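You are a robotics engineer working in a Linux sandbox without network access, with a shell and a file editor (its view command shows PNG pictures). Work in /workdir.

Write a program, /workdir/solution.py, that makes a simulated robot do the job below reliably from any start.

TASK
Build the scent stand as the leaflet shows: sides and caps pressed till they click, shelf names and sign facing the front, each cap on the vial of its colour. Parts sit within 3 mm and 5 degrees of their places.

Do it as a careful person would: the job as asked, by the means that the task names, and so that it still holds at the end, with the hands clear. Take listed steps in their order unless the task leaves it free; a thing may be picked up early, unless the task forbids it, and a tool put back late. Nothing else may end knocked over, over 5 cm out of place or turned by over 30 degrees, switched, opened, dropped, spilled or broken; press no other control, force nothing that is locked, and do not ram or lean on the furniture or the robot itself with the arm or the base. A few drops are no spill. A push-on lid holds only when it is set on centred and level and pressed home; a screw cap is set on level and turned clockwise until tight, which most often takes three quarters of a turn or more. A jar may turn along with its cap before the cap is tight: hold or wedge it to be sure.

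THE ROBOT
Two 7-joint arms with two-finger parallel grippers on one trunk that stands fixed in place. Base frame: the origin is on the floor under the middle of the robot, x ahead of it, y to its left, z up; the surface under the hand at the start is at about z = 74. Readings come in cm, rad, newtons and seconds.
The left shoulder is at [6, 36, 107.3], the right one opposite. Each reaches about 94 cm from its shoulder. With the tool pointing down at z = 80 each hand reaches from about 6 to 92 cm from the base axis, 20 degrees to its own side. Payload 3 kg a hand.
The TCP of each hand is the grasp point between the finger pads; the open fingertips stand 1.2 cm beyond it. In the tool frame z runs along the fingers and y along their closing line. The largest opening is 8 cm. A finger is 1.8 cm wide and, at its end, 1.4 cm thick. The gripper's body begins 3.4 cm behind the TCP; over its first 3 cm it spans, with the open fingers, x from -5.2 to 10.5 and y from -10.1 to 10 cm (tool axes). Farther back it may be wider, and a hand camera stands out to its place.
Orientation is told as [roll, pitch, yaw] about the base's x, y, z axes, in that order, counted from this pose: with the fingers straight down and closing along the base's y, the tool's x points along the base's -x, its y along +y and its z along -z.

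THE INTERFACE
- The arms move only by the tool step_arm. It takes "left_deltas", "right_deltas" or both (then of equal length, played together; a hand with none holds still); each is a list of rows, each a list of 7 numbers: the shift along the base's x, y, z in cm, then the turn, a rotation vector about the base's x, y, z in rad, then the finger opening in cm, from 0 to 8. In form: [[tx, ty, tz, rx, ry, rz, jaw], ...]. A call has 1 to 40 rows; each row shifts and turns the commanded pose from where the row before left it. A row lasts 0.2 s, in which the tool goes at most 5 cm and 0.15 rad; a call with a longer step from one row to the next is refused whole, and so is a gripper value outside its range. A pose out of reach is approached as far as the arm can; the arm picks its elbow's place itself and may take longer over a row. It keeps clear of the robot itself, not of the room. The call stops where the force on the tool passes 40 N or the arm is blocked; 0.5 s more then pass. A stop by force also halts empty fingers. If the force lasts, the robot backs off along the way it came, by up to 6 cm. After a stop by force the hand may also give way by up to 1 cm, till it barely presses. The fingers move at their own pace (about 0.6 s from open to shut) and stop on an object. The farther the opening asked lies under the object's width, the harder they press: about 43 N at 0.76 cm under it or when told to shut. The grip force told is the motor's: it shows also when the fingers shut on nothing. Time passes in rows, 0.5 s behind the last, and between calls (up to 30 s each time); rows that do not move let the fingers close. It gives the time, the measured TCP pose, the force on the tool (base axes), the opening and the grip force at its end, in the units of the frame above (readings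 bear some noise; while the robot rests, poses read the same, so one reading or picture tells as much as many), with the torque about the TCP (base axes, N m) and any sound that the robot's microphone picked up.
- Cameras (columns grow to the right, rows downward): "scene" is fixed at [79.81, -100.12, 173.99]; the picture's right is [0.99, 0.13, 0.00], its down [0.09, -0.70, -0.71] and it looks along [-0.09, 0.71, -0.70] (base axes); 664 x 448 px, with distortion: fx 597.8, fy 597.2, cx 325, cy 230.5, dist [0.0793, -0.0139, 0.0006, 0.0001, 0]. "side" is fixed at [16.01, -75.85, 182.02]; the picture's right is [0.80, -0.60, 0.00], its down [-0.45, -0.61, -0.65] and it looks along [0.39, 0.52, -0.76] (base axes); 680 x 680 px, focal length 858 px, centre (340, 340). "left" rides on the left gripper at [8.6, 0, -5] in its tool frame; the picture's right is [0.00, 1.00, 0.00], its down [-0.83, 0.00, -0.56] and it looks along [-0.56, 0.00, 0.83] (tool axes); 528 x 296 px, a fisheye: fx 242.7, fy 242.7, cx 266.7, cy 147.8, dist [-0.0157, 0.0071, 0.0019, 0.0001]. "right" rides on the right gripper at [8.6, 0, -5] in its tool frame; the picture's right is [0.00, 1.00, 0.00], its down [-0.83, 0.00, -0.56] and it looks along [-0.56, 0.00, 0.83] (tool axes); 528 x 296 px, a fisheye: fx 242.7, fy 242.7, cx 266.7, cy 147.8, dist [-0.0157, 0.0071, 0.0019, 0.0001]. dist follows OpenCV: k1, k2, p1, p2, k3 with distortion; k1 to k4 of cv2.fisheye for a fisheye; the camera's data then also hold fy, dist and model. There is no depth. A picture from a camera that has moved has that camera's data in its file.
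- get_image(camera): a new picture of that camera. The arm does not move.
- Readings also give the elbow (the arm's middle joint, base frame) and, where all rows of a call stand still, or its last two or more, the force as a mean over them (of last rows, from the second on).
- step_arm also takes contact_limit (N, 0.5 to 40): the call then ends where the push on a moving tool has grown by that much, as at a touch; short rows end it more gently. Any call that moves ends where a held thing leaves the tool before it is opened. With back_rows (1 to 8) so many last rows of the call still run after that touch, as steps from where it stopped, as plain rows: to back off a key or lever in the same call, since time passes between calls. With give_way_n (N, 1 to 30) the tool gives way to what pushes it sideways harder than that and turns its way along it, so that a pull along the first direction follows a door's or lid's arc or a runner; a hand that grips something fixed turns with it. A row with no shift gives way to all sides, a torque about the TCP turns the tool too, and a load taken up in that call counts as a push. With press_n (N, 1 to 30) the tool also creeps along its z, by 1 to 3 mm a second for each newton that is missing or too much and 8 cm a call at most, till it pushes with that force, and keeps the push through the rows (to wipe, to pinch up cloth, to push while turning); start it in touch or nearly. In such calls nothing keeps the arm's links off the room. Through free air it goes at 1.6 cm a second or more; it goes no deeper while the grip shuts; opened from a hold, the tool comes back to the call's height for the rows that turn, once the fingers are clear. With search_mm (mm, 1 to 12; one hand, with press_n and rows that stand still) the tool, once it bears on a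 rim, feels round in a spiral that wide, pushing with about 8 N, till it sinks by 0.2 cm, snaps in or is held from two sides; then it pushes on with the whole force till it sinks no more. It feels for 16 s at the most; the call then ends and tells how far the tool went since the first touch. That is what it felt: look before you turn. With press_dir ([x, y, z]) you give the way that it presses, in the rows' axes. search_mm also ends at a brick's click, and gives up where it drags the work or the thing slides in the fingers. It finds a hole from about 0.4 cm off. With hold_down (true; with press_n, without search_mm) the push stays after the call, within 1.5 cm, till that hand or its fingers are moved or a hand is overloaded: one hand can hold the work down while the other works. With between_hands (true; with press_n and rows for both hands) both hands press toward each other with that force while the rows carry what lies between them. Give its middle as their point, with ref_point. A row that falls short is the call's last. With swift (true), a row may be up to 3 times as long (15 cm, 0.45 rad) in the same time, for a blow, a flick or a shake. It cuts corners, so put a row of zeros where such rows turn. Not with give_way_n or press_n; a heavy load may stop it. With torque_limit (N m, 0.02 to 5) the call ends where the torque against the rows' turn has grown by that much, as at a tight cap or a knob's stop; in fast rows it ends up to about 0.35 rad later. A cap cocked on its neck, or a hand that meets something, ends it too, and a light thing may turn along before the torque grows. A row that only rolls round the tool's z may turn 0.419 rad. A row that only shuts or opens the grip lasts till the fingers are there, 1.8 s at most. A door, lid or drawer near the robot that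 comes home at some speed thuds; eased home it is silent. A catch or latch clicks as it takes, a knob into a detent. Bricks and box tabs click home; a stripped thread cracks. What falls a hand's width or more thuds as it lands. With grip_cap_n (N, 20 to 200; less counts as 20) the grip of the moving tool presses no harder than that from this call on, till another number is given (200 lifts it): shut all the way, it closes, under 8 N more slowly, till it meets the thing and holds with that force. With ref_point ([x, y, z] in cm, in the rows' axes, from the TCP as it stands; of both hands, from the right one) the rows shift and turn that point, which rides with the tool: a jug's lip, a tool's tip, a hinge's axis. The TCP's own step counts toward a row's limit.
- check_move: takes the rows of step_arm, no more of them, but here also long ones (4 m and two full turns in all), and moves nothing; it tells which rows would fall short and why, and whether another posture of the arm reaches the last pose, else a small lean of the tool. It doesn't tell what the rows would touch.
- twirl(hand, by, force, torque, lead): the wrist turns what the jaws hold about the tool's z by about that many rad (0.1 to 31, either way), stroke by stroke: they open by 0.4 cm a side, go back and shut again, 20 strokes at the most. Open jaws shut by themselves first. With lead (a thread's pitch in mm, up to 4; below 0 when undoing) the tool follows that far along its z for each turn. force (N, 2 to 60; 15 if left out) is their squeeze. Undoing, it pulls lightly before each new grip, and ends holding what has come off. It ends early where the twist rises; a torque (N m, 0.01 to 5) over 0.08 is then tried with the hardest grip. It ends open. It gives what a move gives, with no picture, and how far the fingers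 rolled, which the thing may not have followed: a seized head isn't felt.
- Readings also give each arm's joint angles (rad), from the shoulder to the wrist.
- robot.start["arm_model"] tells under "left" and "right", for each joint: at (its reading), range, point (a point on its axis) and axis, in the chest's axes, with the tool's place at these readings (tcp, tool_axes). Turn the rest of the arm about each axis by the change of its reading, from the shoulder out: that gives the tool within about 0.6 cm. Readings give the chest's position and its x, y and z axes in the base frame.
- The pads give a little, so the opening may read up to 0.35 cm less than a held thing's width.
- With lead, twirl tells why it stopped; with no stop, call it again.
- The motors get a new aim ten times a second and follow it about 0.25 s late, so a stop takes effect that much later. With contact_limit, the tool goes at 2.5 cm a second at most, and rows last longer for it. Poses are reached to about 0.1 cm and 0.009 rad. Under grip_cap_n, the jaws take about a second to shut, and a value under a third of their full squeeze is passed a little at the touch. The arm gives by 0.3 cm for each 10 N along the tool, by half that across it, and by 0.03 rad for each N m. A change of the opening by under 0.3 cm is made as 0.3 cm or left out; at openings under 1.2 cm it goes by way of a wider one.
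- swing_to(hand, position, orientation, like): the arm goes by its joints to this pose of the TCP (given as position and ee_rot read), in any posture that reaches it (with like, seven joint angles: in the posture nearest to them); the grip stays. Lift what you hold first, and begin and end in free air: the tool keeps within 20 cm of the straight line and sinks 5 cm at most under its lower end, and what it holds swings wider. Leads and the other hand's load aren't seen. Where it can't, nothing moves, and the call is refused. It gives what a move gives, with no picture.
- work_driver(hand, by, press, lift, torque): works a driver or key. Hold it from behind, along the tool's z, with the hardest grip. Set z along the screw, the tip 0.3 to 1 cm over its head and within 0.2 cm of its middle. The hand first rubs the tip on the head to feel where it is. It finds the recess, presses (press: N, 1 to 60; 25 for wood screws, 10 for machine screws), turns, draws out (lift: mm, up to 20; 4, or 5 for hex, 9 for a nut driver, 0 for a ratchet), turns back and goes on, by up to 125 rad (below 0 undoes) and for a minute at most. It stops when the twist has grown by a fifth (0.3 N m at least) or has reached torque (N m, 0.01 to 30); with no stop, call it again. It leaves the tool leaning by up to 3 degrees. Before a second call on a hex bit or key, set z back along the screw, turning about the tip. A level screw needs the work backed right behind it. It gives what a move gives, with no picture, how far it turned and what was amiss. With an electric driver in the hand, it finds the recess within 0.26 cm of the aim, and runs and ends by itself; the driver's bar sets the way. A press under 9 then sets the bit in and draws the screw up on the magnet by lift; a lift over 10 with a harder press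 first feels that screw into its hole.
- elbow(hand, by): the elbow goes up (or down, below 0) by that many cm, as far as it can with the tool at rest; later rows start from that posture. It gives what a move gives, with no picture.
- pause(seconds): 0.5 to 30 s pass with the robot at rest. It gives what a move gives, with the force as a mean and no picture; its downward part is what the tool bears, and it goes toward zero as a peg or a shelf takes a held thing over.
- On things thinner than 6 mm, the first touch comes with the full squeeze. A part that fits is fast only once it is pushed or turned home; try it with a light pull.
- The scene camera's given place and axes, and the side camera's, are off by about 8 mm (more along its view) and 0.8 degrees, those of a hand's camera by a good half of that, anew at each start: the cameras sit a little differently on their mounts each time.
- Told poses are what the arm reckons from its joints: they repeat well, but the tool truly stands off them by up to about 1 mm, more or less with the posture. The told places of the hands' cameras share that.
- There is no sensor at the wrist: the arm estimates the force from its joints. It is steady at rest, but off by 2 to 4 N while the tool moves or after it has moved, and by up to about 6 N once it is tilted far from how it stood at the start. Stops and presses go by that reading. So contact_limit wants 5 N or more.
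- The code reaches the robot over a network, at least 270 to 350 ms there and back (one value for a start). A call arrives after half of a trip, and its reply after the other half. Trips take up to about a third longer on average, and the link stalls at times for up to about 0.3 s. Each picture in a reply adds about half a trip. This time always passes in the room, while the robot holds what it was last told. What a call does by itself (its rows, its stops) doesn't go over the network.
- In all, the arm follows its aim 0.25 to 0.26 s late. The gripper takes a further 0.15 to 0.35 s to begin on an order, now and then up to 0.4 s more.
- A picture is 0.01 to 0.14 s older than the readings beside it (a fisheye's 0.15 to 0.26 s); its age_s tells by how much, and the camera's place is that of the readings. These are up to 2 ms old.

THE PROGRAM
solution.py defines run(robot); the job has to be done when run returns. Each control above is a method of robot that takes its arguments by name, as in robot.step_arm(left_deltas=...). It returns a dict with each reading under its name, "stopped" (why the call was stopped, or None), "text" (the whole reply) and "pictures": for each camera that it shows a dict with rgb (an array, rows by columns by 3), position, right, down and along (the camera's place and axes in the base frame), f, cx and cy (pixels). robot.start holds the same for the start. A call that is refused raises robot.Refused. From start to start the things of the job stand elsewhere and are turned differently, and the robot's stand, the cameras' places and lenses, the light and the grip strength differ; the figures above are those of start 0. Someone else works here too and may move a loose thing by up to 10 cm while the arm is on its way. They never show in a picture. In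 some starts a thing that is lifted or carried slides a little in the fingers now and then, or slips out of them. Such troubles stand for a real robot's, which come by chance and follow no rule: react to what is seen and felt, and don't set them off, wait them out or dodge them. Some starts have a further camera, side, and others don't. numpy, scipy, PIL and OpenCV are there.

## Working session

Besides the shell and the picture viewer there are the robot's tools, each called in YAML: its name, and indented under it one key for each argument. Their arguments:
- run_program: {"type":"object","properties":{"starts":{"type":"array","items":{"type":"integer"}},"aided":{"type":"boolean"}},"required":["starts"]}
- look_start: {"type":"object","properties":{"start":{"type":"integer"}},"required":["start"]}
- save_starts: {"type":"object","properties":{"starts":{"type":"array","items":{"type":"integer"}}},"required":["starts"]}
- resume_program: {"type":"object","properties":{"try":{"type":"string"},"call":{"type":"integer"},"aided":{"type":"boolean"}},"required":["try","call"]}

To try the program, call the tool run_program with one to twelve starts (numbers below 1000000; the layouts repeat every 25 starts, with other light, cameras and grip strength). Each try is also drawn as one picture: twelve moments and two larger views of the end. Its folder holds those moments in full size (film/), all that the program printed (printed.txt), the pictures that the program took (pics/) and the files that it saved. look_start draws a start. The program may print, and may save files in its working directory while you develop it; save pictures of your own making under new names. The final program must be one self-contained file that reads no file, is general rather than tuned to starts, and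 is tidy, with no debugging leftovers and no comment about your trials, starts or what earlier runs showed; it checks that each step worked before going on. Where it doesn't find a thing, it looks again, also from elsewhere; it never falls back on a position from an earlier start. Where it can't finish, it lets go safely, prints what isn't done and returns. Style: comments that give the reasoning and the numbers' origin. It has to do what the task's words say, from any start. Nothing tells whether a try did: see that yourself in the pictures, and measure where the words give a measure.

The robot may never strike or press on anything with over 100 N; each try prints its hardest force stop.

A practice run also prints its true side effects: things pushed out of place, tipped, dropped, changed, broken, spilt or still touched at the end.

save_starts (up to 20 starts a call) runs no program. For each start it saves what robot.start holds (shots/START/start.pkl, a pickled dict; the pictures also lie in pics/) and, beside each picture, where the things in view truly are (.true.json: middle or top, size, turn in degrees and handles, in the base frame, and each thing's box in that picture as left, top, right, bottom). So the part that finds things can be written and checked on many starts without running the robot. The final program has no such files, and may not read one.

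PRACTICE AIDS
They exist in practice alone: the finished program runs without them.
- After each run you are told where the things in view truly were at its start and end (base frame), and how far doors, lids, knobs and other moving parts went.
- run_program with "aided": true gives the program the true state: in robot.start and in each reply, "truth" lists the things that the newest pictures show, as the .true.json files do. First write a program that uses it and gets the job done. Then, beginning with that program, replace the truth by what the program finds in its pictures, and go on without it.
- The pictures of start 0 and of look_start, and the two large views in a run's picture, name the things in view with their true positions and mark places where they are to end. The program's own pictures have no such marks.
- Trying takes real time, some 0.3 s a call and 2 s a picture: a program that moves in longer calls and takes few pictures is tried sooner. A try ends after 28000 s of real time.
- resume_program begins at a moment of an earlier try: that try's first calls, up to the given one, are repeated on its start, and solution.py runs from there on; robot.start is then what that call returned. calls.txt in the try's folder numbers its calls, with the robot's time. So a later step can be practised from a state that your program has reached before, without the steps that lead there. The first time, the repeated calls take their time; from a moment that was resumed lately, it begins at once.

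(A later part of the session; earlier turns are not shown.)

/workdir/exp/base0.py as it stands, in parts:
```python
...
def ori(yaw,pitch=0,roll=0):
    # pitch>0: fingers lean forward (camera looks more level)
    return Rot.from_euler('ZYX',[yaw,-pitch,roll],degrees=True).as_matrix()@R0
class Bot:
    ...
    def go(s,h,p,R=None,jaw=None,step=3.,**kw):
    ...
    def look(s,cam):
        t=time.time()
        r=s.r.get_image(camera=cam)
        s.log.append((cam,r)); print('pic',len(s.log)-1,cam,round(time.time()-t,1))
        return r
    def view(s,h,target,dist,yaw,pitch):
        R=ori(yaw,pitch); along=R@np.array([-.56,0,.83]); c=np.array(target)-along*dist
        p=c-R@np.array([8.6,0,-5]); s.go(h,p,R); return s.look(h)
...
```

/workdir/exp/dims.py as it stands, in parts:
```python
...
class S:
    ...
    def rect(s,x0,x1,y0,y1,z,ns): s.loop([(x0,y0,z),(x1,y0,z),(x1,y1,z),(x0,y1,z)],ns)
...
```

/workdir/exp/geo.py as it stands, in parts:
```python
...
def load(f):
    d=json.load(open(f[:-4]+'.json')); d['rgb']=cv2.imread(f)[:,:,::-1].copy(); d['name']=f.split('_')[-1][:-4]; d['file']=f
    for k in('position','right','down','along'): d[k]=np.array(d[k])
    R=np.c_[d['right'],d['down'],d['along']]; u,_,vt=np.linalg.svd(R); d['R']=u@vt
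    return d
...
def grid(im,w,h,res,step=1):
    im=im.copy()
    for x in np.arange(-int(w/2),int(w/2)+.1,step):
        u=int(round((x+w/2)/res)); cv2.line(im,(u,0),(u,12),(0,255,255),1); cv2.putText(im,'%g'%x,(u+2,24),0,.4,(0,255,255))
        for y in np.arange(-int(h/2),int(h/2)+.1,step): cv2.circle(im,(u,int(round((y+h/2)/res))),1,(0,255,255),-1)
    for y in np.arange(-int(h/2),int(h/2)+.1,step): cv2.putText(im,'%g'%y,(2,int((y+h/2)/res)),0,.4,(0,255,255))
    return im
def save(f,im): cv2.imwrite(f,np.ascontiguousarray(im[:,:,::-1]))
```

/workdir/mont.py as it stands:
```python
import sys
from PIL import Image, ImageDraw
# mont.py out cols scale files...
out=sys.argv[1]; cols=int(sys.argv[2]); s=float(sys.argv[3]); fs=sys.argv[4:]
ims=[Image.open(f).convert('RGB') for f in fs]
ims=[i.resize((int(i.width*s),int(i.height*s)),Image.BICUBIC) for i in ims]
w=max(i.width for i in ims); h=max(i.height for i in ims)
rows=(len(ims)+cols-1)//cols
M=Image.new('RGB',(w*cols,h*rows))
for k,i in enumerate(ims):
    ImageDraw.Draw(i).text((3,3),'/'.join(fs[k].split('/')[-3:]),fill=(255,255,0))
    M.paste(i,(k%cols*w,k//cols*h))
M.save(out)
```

```bash
cd /workdir; cat > exp/ortho.py <<'E'
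import sys,pickle,numpy as np,cv2
def ortho(p,z=74,res=.3,x0=15,x1=115,y0=-80,y1=80):
    X,Y=np.meshgrid(np.arange(x1,x0,-res),np.arange(y1,y0,-res),indexing='ij')
    P=np.stack([X,Y,np.full_like(X,z)],-1)-p['position']; q=P@np.c_[p['right'],p['down'],p['along']]
    x,y=q[...,0]/q[...,2],q[...,1]/q[...,2]; r2=x*x+y*y; d=p.get('dist',np.zeros(5)); k=1+d[0]*r2+d[1]*r2*r2
    u=np.where((r2<1.5)&(q[...,2]>0),p['f']*x*k+p['cx'],-9); v=p.get('fy',p['f'])*y*k+p['cy']
    im=cv2.remap(p['rgb'],u.astype('f4'),v.astype('f4'),cv2.INTER_LINEAR)
    for x in range(20,111,10):
        cv2.putText(im,str(x),(0,int((x1-x)/res)),0,.35,(0,255,255))
        for y in range(-70,71,10): cv2.circle(im,(int((y1-y)/res),int((x1-x)/res)),1,(0,255,255),-1)
    for y in range(-70,71,10): cv2.putText(im,str(y),(int((y1-y)/res)-8,10),0,.35,(0,255,255))
    return im
if __name__=='__main__':
    ims=[]
    for s in sys.argv[1:]:
        im=ortho(pickle.load(open(f'shots/{s}/start.pkl','rb'))['pictures']['scene']); cv2.putText(im,s,(30,320),0,.8,(255,255,0),2); ims.append(im)
    cv2.imwrite('v/a.png',np.vstack([np.hstack(ims[i:i+3]) for i in range(0,len(ims),3)])[:,:,::-1])
E
python3 exp/ortho.py 1 4 5 6 12 13 18 20 21 22 24 15
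```

```text
(no output)
```

View /workdir/v/a.png

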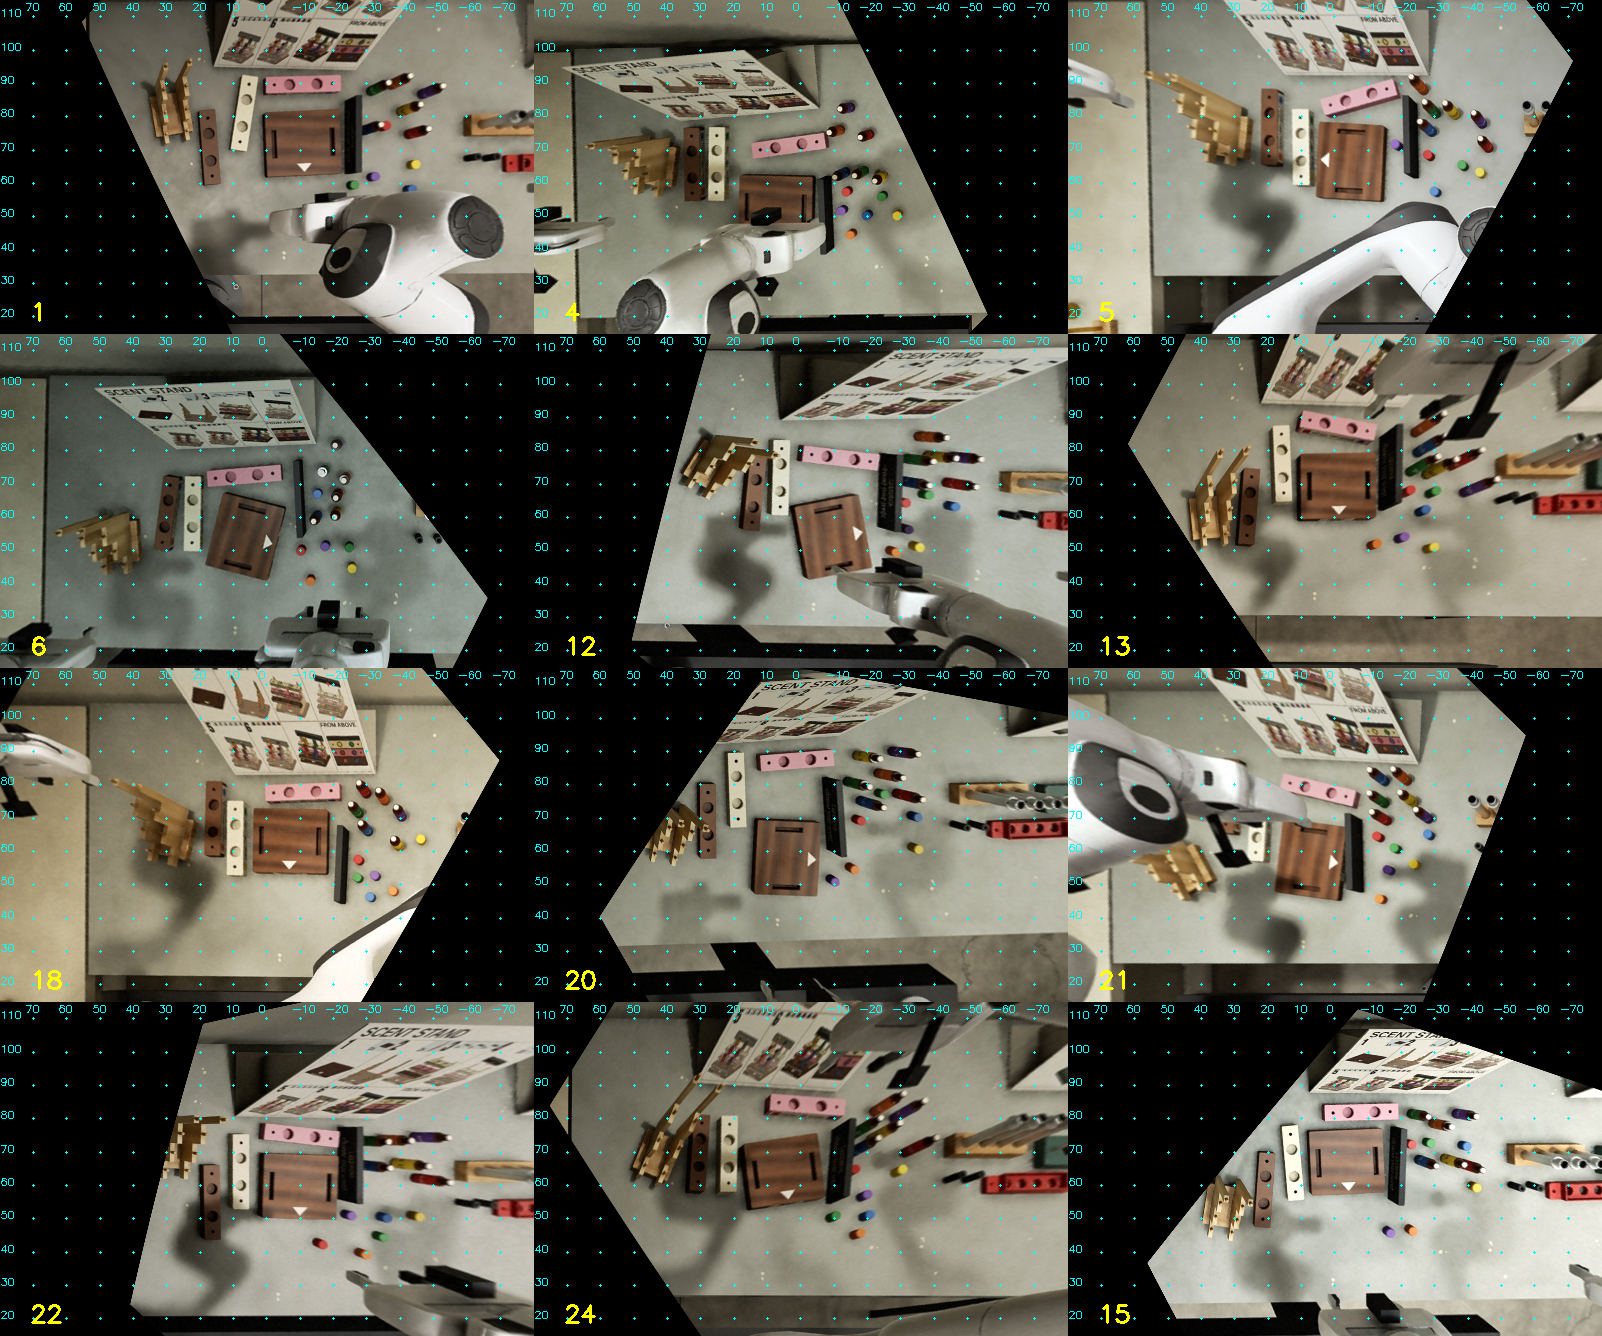

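```bash
cd /workdir; cat >> exp/base0.py <<'E'
    def rows(s,h,rows,**kw):
        s.st=s.r.step_arm(**{h+'_deltas':rows},**kw); s.tell(h,str(kw)); return s.st
    def tell(s,h,tag=''):
        st=s.st; known=('position','ee_rot','contact_force','wrist_torque','opening','grasp_force','joint angles','elbow','chest','t:','joints allow')
        print('  ',tag,st[h+'_position'],st[h+'_ee_rot'],'F',st[h+'_contact_force'],'T',st[h+'_wrist_torque'],'op',st[h+'_opening'],st[h+'_grasp_force'],'t',st['t'],'|',st['stopped'],'|',[l for l in st['text'].split('\n') if not any(k in l[:24] for k in known)])
    def grip(s,h,jaw,**kw):
        s.jaw[h]=jaw; return s.rows(h,[[0]*6+[jaw]],**kw)
    def fine(s,h,p,R):
        s.go(h,p,R); s.go(h,p,R)
    def truth(s,name):
        s.look('scene'); r=s.log[-1][1]
        print('   truth',[(t['centre'],t['yaw'],t['tilt']) for t in r.get('truth',[]) if t['name']==name])
E
sed -i 's/^    def save(s).*/    def save(s): pass/' exp/base0.py
cat exp/base0.py > solution.py; cat >> solution.py <<'E'
def run(robot):
    b=Bot(robot)
    b.go('right',[50,-8,100],ori(0))
    b.go('left',[50,30,105],ori(-90))
    for yaw in (0,90,180):
        b.go('right',[50,-8,100],ori(yaw))
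        b.view('left',[50,-8,104],24,-90,55)
        if yaw==90:
            b.grip('right',0); b.look('left'); b.look('right'); b.grip('right',3); b.look('right'); b.grip('right',8)
    b.go('right',[50,-8,100],ori(90,0)); b.go('right',[50,-8,100],ori(0,0))
    b.go('left',[45,35,105],ori(0))
    print('small moves')
    for d in ([0,0,0],[.05,0,0],[.05,0,0],[.05,0,0],[-.05,0,0],[-.05,0,0],[0,.1,0],[0,-.1,0],[0,0,0]): b.rows('right',[d+[0,0,0,8]])
    for d in ([.004,0,0],[.004,0,0],[-.004,0,0],[0,0,.004],[0,0,.004]): b.rows('right',[[0,0,0]+d+[8]])
    print('pink pocket pinch')
    b.go('right',[70,-15,100],ori(90)); R=ori(189.3,-25)
    p=np.array([84.43,-8.08,75.8])
    b.go('right',p+[-5,0,15],R,jaw=6.0); print(b.st['right_joint angles'])
    b.go('right',p+[0,0,5],R); b.look('right')
    b.fine('right',p+[0,0,2.2],R); b.look('right')
    b.rows('right',[[0,0,-.2,0,0,0,6.0]]*12,contact_limit=6)
    b.rows('right',[[0,0,.1,0,0,0,6.0]]*2); b.look('right')
    b.grip('right',0); b.look('right')
    b.rows('right',[[0,0,1,0,0,0,0]]*6); b.look('right'); b.truth('pink shelf')
    b.rows('right',[[-2,0,0,0,0,0,0]]*22); b.look('right'); b.truth('pink shelf')
    b.rows('right',[[0,0,-.5,0,0,0,0]]*14,contact_limit=6); b.grip('right',6); b.rows('right',[[0,0,2,0,0,0,6]]*6); b.truth('pink shelf')
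    b.go('right',[40,-40,105],ori(90))
    print('sides')
    for y,ys,off in((23.88,.58,0),(29.88,-16.42,.25)):
        R=ori(0,25); p=np.array([64.44+2.7,y,75.8+6.6]); z=R[:,2]
        b.go('left',p-z*8+[0,0,4],R,jaw=3); b.go('left',p-z*5,R); b.look('left'); b.fine('left',p,R); b.look('left'); b.grip('left',0); b.look('left')
        b.rows('left',[[0,0,.3,0,0,0,0]]*6); b.go('left',p+[0,0,16],R); b.look('left')
        q=np.array([69.05+2.7,ys+off,75.8+6.6])
        b.go('left',q+[0,0,16],R); print(b.st['left_joint angles']); b.fine('left',q+[0,0,2],R); b.look('left'); b.look('side')
        b.rows('left',[[0,0,-.2,0,0,0,0]]*14,contact_limit=6); b.look('left')
        if off: b.rows('left',[[0,0,0,0,0,0,0]]*3,press_n=20,press_dir=[0,0,-1],search_mm=4)
        else:
            for k in range(8): b.rows('left',[[0,0,-.15,0,0,0,0]]+[[0,0,0,0,0,0,0]]*2)
        b.look('left'); b.truth('stepped side')
        b.grip('left',3); b.go('left',q-z*8,R); b.go('left',q-z*8+[0,0,10],R); b.truth('stepped side'); b.look('left')
E
```

```text
(no output)
```

run_program:
  starts: [0]
  aided: true

```text
start 0: the program ran to its end; ended at 180 s after 116 calls; force stops 0; side effects: none; picture: runs/004_start0/film.png
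truly, at the start (base frame, cm): stand board middle [69.0, -7.9, 74.9], turned -90.0 degrees; brown shelf middle [72.7, 15.9, 74.9], turned -6.0 degrees; orange vial middle [84.2, -35.1, 76.9], turned 39.0 degrees; blue vial middle [73.8, -29.5, 76.9], turned -98.0 degrees; pink shelf middle [84.4, -8.1, 74.9], turned -81.0 degrees; red vial middle [73.8, -41.8, 76.9], turned 14.0 degrees; purple vial middle [82.8, -45.2, 76.9], turned -31.0 degrees; cream shelf middle [72.7, 7.6, 74.9], turned -1.0 degrees; yellow vial middle [75.3, -35.4, 76.9], turned -23.0 degrees; green vial middle [85.4, -29.1, 76.9], turned 17.0 degrees; name board middle [77.7, -23.2, 76.1], turned 175.0 degrees; stepped side middle [64.4, 29.9, 82.5], turned -90.0 degrees; stepped side middle [64.4, 23.9, 82.5], turned -90.0 degrees; orange cap middle [49.9, -28.2, 74.9], turned -100.0 degrees; blue cap middle [68.6, -42.3, 74.9], turned -96.0 degrees; red cap middle [67.7, -29.6, 74.9], turned 60.0 degrees
truly, at the end (base frame, cm): stand board middle [69.0, -7.9, 74.9], turned -90.0 degrees; brown shelf middle [72.7, 15.9, 74.9], turned -6.0 degrees; orange vial middle [84.2, -35.1, 76.9], turned 39.0 degrees; blue vial middle [73.8, -29.5, 76.9], turned -98.0 degrees; pink shelf middle [40.5, -8.0, 74.9], turned -81.0 degrees; red vial middle [73.8, -41.8, 76.9], turned 14.0 degrees; purple vial middle [82.8, -45.2, 76.9], turned -31.0 degrees; cream shelf middle [72.7, 7.6, 74.9], turned -1.0 degrees; yellow vial middle [75.3, -35.4, 76.9], turned -23.0 degrees; green vial middle [85.4, -29.1, 76.9], turned 17.0 degrees; name board middle [77.7, -23.2, 76.1], turned 175.0 degrees; stepped side middle [69.0, -16.4, 82.7], turned -90.0 degrees; stepped side middle [69.1, 0.6, 82.8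], turned -90.0 degrees; orange cap middle [49.9, -28.2, 74.9], turned -100.0 degrees; blue cap middle [68.6, -42.3, 74.9], turned -96.0 degrees; red cap middle [67.7, -29.6, 74.9], turned 60.0 degrees
 left 0.9
   {} [67.14, 29.97, 84.21] [-0.002, -0.429, 0.004] F [-2.6, 0.1, -1.1] T [0.23, -0.34, 0.15] op 1.21 43.0 t 153.7 | None | []
go left [67.14 29.88 98.4 ] err [-0.05 -0.04 -0.03] [-0.    -0.004 -0.007] None F [-1.4, 0.6, 0.3] op 1.21 42.7 [] t 155.6 1.7
pic 29 left 0.8
go left [ 71.75 -16.17  98.4 ] err [-0.01 -0.03  0.02] [ 0.001 -0.004 -0.006] None F [-0.8, 1.1, -0.5] op 1.21 43.0 [] t 160.3 4.7
[0.534, 0.944, 0.337, 0.983, -0.672, 0.983, 0.995]
go left [ 71.75 -16.17  84.4 ] err [ 0.   -0.08  0.02] [-0.     0.005  0.005] None F [-2.1, 1.8, 1.2] op 1.21 42.9 [] t 162.2 2.4
go left [ 71.75 -16.17  84.4 ] err [0.   0.02 0.  ] [ 0.002 -0.004  0.006] None F [-2.3, 0.6, 0.8] op 1.21 43.1 [] t 163.3 1.3
pic 30 left 1.0
pic 31 side 1.3
   {'contact_limit': 6} [71.83, -16.12, 83.63] [0.002, -0.429, 0.002] F [-1.5, -0.3, 1.1] T [0.25, -0.02, 0.2] op 1.21 43.0 t 166.8 | stopped in row 7 (left hand): the force on the tool changed by as much as was asked; the commanded pose now lies on the row's line, as far along as the tool got | ["stopped in row 7 (left hand): the force on the tool changed by as much as was asked; the commanded pose now lies on the row's line, as far along as the tool got"]
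pic 32 left 1.0
   {'press_n': 20, 'press_dir': [0, 0, -1], 'search_mm': 4} [71.79, -16.38, 82.65] [-0.002, -0.435, 0.004] F [-2.2, -1.8, 0.1] T [0.33, -0.33, 0.28] op 1.21 42.9 t 172.5 | stopped in row 3 (left hand): it sank and bears again, or is held from two sides; the commanded pose is now the measured one | ['left_mean force: [-1.28, 0.02, 8.06]', 'right_mean force: [0.04, 0.03, -0.37]', 'the left tool went since the first touch: [-0.02, -0.24, -1.01]', 'heard: snap', 'stopped in row 3 (left hand): it sank and bears again, or is held from two sides; the commanded pose is now the measured one']
pic 33 left 1.2
pic 34 scene 1.2
   truth [([69.0, -16.4, 82.7], -90.0, 0), ([69.1, 0.6, 82.8], -90.0, 1)]
   {} [71.88, -16.37, 82.58] [-0.002, -0.433, 0.004] F [-1.6, -1.0, 0.5] T [0.38, -0.25, 0.18] op 2.99 0.0 t 174.9 | None | ['left_mean force: [-2.78, -0.78, 0.57]', 'right_mean force: [-0.46, -0.55, -1.0]']
go left [ 68.37 -16.17  89.65] err [-0.05 -0.02 -0.04] [-0.002  0.001  0.003] None F [-1.9, 0.5, 0.3] op 2.99 0.1 [] t 176.5 0.8
go left [ 68.37 -16.17  99.65] err [-0.03 -0.02  0.15] [-0.004  0.001 -0.007] None F [-1.3, 1.8, 0.8] op 2.99 0.1 [] t 178.4 0.9
pic 35 scene 0.8
   truth [([69.0, -16.4, 82.7], -90.0, 0), ([69.1, 0.6, 82.8], -90.0, 1)]
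pic 36 left 0.7
```

```bash
cd /workdir; sed -n '/small moves/,/pic 28/p' runs/004_start0/printed.txt | cut -c1-260 | grep -v '^pic'; ls runs/004_start0/pics/*.png | xargs -n1 basename | tr '\n' ' '
```

```text
small moves
   {} [50.0, -7.97, 99.99] [-0.002, 0.003, 0.002] F [0.1, -1.0, -0.7] T [0.05, 0.09, -0.06] op 8.01 0.2 t 39.9 | None | ['left_mean force: [-2.28, 0.02, 1.04]', 'right_mean force: [0.06, -1.04, -0.75]']
   {} [50.1, -7.99, 99.99] [-0.002, 0.003, 0.002] F [-0.6, -0.8, -0.2] T [-0.01, 0.02, -0.11] op 8.01 0.1 t 40.9 | None | []
   {} [50.1, -7.99, 99.98] [-0.002, 0.003, 0.002] F [-0.5, -0.7, -0.2] T [-0.02, 0.03, -0.11] op 8.01 0.0 t 42.0 | None | []
   {} [50.2, -7.95, 100.01] [-0.002, 0.003, 0.002] F [-0.3, -0.8, -0.6] T [-0.05, -0.05, -0.12] op 8.01 0.2 t 43.0 | None | []
   {} [50.1, -7.96, 100.0] [-0.002, 0.003, 0.002] F [-0.1, -0.7, -0.8] T [0.02, -0.09, -0.1] op 8.01 0.1 t 44.2 | None | []
   {} [50.1, -7.96, 100.0] [-0.002, 0.003, 0.002] F [-0.1, -0.6, -0.8] T [0.02, -0.09, -0.11] op 8.01 0.1 t 45.3 | None | []
   {} [50.08, -7.86, 100.0] [-0.002, 0.003, 0.002] F [-0.2, -1.0, -0.9] T [0.04, -0.02, -0.11] op 8.01 0.1 t 46.4 | None | []
   {} [50.09, -7.97, 99.99] [-0.002, 0.003, 0.002] F [-0.1, -0.5, -1.0] T [-0.02, 0.03, -0.05] op 8.01 0.0 t 47.6 | None | []
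   {} [50.09, -7.96, 99.99] [-0.002, 0.003, 0.002] F [-0.2, -0.5, -0.9] T [-0.03, 0.01, -0.06] op 8.01 0.1 t 48.7 | None | ['left_mean force: [-2.27, -0.01, 1.0]', 'right_mean force: [-0.12, -0.56, -0.93]']
   {} [50.1, -7.97, 99.99] [0.007, 0.003, 0.002] F [0.4, -0.4, -0.9] T [-0.1, 0.07, 0.01] op 8.01 0.1 t 49.8 | None | []
   {} [50.1, -7.97, 99.99] [0.007, 0.003, 0.002] F [0.4, -0.5, -0.9] T [-0.1, 0.06, 0.0] op 8.01 0.0 t 50.9 | None | []
   {} [50.1, -7.97, 99.99] [0.007, 0.003, 0.002] F [0.5, -0.6, -0.9] T [-0.09, 0.07, 0.01] op 8.01 0.1 t 52.0 | None | []
   {} [50.1, -7.97, 99.99] [0.007, 0.003, 0.002] F [0.5, -0.5, -0.9] T [-0.09, 0.07, 0.0] op 8.01 0.0 t 53.0 | None | []
   {} [50.1, -7.97, 99.99] [0.007, 0.003, 0.002] F [0.5, -0.5, -0.9] T [-0.1, 0.07, 0.01] op 8.01 0.1 t 54.1 | None | []
pink pocket pinch
go right [ 70 -15 100] err [-0.06  0.07  0.  ] [ 0.002 -0.002  0.007] None F [-0.5, -0.2, -0.8] op 8.01 0.0 [] t 57.8 1.9
go right [79.43 -8.08 90.8 ] err [-0.08 -0.02  0.08] [-0.    -0.009 -0.003] None F [0.7, -0.2, -1.5] op 6.01 0.0 [] t 61.7 2.2
[0.023, 0.803, 0.422, 1.503, -0.723, 0.529, -2.478]
go right [84.43 -8.08 80.8 ] err [ 0.07  0.01 -0.09] [ 0.     0.009 -0.003] None F [-0.3, -1.3, -1.3] op 6.01 0.2 [] t 63.4 0.9
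go right [84.43 -8.08 78.  ] err [-0.02 -0.03  0.06] [ 0.    -0.002  0.005] None F [0.6, 0.0, -1.9] op 6.01 0.0 [] t 65.2 0.7
go right [84.43 -8.08 78.  ] err [-0.02 -0.04 -0.07] [ 0.    -0.002 -0.006] None F [0.5, -0.3, -0.8] op 6.01 0.1 [] t 66.3 0.6
   {'contact_limit': 6} [84.49, -8.02, 76.22] [0.0, 0.437, -2.983] F [0.0, 0.6, 0.2] T [-0.29, -0.15, 0.0] op 6.01 0.1 t 70.2 | stopped in row 12 (right hand): the force on the tool changed by as much as was asked; the commanded pose now lies on the row's line
   {} [84.44, -8.07, 76.44] [-0.002, 0.438, -2.985] F [-0.3, 0.3, -1.4] T [-0.09, -0.11, -0.09] op 6.01 0.0 t 71.5 | None | []
   {} [84.54, -8.04, 76.82] [-0.002, 0.442, -2.984] F [0.6, -2.0, 4.4] T [0.12, -0.02, -0.03] op 4.73 42.4 t 74.1 | None | ['left_mean force: [-3.27, 0.74, 0.64]', 'right_mean force: [0.42, -1.08, 2.47]']
   {} [84.42, -8.1, 82.37] [-0.002, 0.436, -2.985] F [-0.1, -1.2, -3.8] T [0.17, 0.02, -0.05] op 4.73 42.7 t 76.8 | None | []
   truth [([84.5, -8.1, 80.4], -81.0, 0)]
   {} [40.47, -8.09, 82.44] [0.0, 0.436, -2.985] F [0.4, -1.2, -3.3] T [0.22, 0.09, 0.06] op 4.73 42.8 t 83.2 | None | []
   truth [([40.5, -8.1, 80.5], -81.0, 0)]
   {'contact_limit': 6} [40.49, -8.04, 76.82] [-0.002, 0.436, -2.985] F [0.1, -0.8, -2.1] T [0.03, -0.01, -0.01] op 4.73 43.0 t 87.9 | stopped in row 13 (right hand): the force on the tool changed by as much as was asked; the commanded pose now lies on the row
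   {} [40.49, -8.04, 76.83] [-0.002, 0.436, -2.985] F [0.0, -1.0, -2.0] T [0.11, -0.02, -0.03] op 6.05 0.1 t 89.4 | None | ['left_mean force: [-2.15, 0.32, 2.27]', 'right_mean force: [-0.07, -1.02, -1.97]']
   {} [40.42, -8.09, 88.8] [-0.002, 0.434, -2.985] F [-0.4, -1.9, -2.4] T [0.24, -0.35, -0.13] op 6.05 0.0 t 91.5 | None | []
   truth [([40.5, -8.0, 74.9], -81.0, 0)]
go right [ 40 -40 105] err [-0.01 -0.04  0.04] [-0.003  0.004  0.002] None F [-0.3, 0.7, -1.4] op 6.05 0.0 [] t 96.0 2.0
sides
go left [63.76 23.88 93.65] err [0.07 0.13 0.07] [ 0.004 -0.002  0.002] None F [-2.9, -0.4, 1.8] op 2.99 0.0 [] t 99.6 1.7
go left [65.03 23.88 86.93] err [-0.02 -0.08 -0.  ] [-0.003  0.     0.003] None F [-1.6, -0.8, 0.3] op 2.99 0.1 [] t 101.0 0.9
go left [67.14 23.88 82.4 ] err [ 0.02 -0.01 -0.07] [-0.004  0.003 -0.007] None F [-0.9, -0.8, 0.4] op 2.99 0.1 [] t 103.0 0.7
go left [67.14 23.88 82.4 ] err [-0.12 -0.07  0.11] [ 0.003 -0.002  0.001] None F [-1.5, -0.3, 1.3] op 2.99 0.0 [] t 104.3 0.6
   {} [67.04, 23.86, 82.5] [0.003, -0.438, 0.0] F [-1.0, -0.2, 2.9] T [0.33, -0.07, 0.24] op 1.21 42.7 t 107.0 | None | ['left_mean force: [-1.14, -0.4, 1.16]', 'right_mean force: [-0.67, -1.34, -0.57]']
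   {} [67.06, 23.86, 84.17] [0.003, -0.438, 0.0] F [-1.8, -0.6, -1.1] T [0.39, -0.16, 0.11] op 1.21 43.0 t 109.7 | None | []
go left [67.14 23.88 98.4 ] err [ 0.01 -0.01  0.06] [ 0.003 -0.002  0.001] None F [-2.2, 0.7, -0.8] op 1.21 43.4 [] t 111.5 2.0
go left [71.75  0.58 98.4 ] err [-0.04  0.04 -0.05] [ 0.    -0.002  0.001] None F [-0.7, 1.6, -0.1] op 1.21 43.4 [] t 114.6 3.1
[0.222, 0.562, 0.347, 1.646, -0.651, 0.661, 0.948]
go left [71.75  0.58 84.4 ] err [ 0.03 -0.1   0.  ] [-0.002 -0.002  0.   ] None F [-1.0, -0.1, -0.9] op 1.21 43.3 [] t 116.5 2.4
go left [71.75  0.58 84.4 ] err [ 0.01  0.07 -0.02] [-0.     0.     0.002] None F [-2.3, -0.1, -1.1] op 1.21 43.0 [] t 117.5 1.2
   {'contact_limit': 6} [71.77, 0.56, 83.48] [0.0, -0.436, 0.002] F [-2.1, 0.6, 0.7] T [0.2, -0.26, 0.28] op 1.21 43.4 t 120.9 | stopped in row 7 (left hand): the force on the tool changed by as much as was asked; the commanded pose now lies on the row's line,
   {} [71.74, 0.56, 83.43] [0.0, -0.436, 0.002] F [-2.9, 0.9, 2.8] T [0.24, -0.22, 0.28] op 1.21 42.9 t 123.0 | None | ['left_mean force: [-2.77, 0.86, 2.53]', 'right_mean force: [0.15, -0.78, 0.38]']
   {} [71.72, 0.61, 83.2] [0.0, -0.436, 0.002] F [-1.3, -0.6, -0.6] T [0.26, -0.24, 0.32] op 1.21 43.1 t 124.4 | None | ['left_mean force: [-1.13, -0.64, -0.56]', 'right_mean force: [0.1, -0.77, 0.38]']
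   {} [71.73, 0.61, 83.06] [0.0, -0.436, 0.002] F [-1.1, -0.9, 0.6] T [0.29, -0.28, 0.31] op 1.21 43.1 t 125.9 | None | ['left_mean force: [-1.16, -0.91, 0.52]', 'right_mean force: [0.12, -0.8, 0.39]']
   {} [71.73, 0.58, 82.9] [0.0, -0.436, 0.002] F [-1.5, -0.3, -0.4] T [0.22, -0.37, 0.28] op 1.21 44.0 t 127.4 | None | ['left_mean force: [-1.58, -0.36, -0.42]', 'right_mean force: [0.15, -0.8, 0.37]']
   {} [71.72, 0.6, 82.8] [0.0, -0.436, 0.002] F [-2.2, 0.4, 0.2] T [0.14, -0.39, 0.21] op 1.21 42.7 t 128.9 | None | ['left_mean force: [-2.22, 0.39, 0.14]', 'right_mean force: [0.15, -0.79, 0.38]']
   {} [71.72, 0.62, 82.79] [-0.002, -0.434, 0.002] F [-2.4, -0.3, 3.7] T [0.15, -0.32, 0.25] op 1.21 42.6 t 130.3 | None | ['left_mean force: [-2.47, -0.09, 3.73]', 'right_mean force: [0.17, -0.81, 0.34]']
   {} [71.76, 0.61, 82.77] [-0.002, -0.431, 0.004] F [-2.4, -0.3, 5.9] T [0.19, -0.26, 0.31] op 1.21 42.3 t 131.8 | None | ['left_mean force: [-2.57, -0.1, 5.75]', 'right_mean force: [0.16, -0.82, 0.35]']
   {} [71.76, 0.63, 82.77] [-0.005, -0.431, 0.003] F [-2.5, -1.0, 7.5] T [0.14, -0.21, 0.33] op 1.21 42.7 t 133.3 | None | ['left_mean force: [-2.44, -1.12, 7.5]', 'right_mean force: [0.18, -0.81, 0.34]']
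   truth [([64.4, 29.9, 82.5], -90.0, 0), ([69.1, 0.6, 82.8], -90.0, 1)]
   {} [71.74, 0.64, 82.77] [-0.003, -0.429, 0.003] F [-2.2, -0.9, 0.5] T [0.18, -0.39, 0.33] op 2.99 0.0 t 136.7 | None | ['left_mean force: [-2.18, -0.87, 0.67]', 'right_mean force: [0.18, -0.78, 0.35]']
go left [68.37  0.58 89.65] err [-0.02  0.04 -0.55] [-0.002  0.     0.002] None F [-1.6, 1.0, -0.3] op 2.99 0.2 [] t 138.2 0.7
go left [68.37  0.58 99.65] err [ 0.   -0.04  0.11] [ 0.     0.    -0.005] None F [-0.5, 1.0, 0.4] op 2.99 0.0 [] t 140.0 0.8
   truth [([64.4, 29.9, 82.5], -90.0, 0), ([69.1, 0.6, 82.8], -90.0, 1)]
go left [63.76 29.88 93.65] err [-0.07  0.   -0.1 ] [ 0.006 -0.004 -0.   ] None F [-1.8, -0.6, 0.0] op 2.99 0.1 [] t 144.4 1.5
go left [65.03 29.88 86.93] err [0.04 0.   0.04] [ 0.    -0.002  0.002] None F [-0.9, 0.6, 0.0] op 2.99 0.0 [] t 145.9 0.7
go left [67.14 29.88 82.4 ] err [ 0.06 -0.03 -0.02] [-0.002 -0.002  0.001] None F [-2.3, -0.2, -0.4] op 2.99 0.2 [] t 147.7 0.9
go left [67.14 29.88 82.4 ] err [ 0.   -0.01 -0.08] [-0.002 -0.002  0.001] None F [-1.0, -0.1, -1.2] op 2.99 0.2 [] t 148.8 0.6
   {} [67.15, 29.97, 82.44] [-0.002, -0.429, 0.002] F [-0.9, 0.2, -0.1] T [0.41, -0.26, 0.31] op 1.21 43.3 t 151.1 | None | ['left_mean force: [-1.22, -0.02, -0.61]', 'right_mean force: [-0.26, 0.17, -0.78]']
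000_left.png 000_right.png 000_scene.png 000_side.png 006_left.png 010_left.png 012_left.png 013_right.png 016_right.png 021_left.png 048_right.png 051_right.png 055_right.png 057_right.png 060_right.png 061_scene.png 064_right.png 065_scene.png 070_scene.png 075_left.png 078_left.png 081_left.png 084_left.png 089_left.png 090_side.png 093_left.png 103_left.png 104_scene.png 108_scene.png 109_left.png 112_left.png 116_left.png 118_left.png 121_left.png 126_left.png 127_side.png 129_left.png 132_left.png 133_scene.png 137_scene.png 138_left.png 
```

```bash
cd /workdir; python3 -c "
from exp.geo import *
import pickle
corr=pickle.load(open('exp/fit0.pkl','rb'))[0]
P='runs/004_start0/pics/'
ims=[grid(rect(load(P+f+'_left.png'),corr,[50,-8,100+5],[-1,0,0],[0,0,-1],26,20,.03),26,20,.03) for f in('006','010','012','021')]
save('v/a.png',np.vstack([np.hstack(ims[:2]),np.hstack(ims[2:])]))
"; P=runs/004_start0/pics; python3 mont.py v/b.png 3 1.25 $P/{013,016,051,057,060}_right.png $P/{075,081,084,089,103,138,118}_left.png
```

```text
(no output)
```

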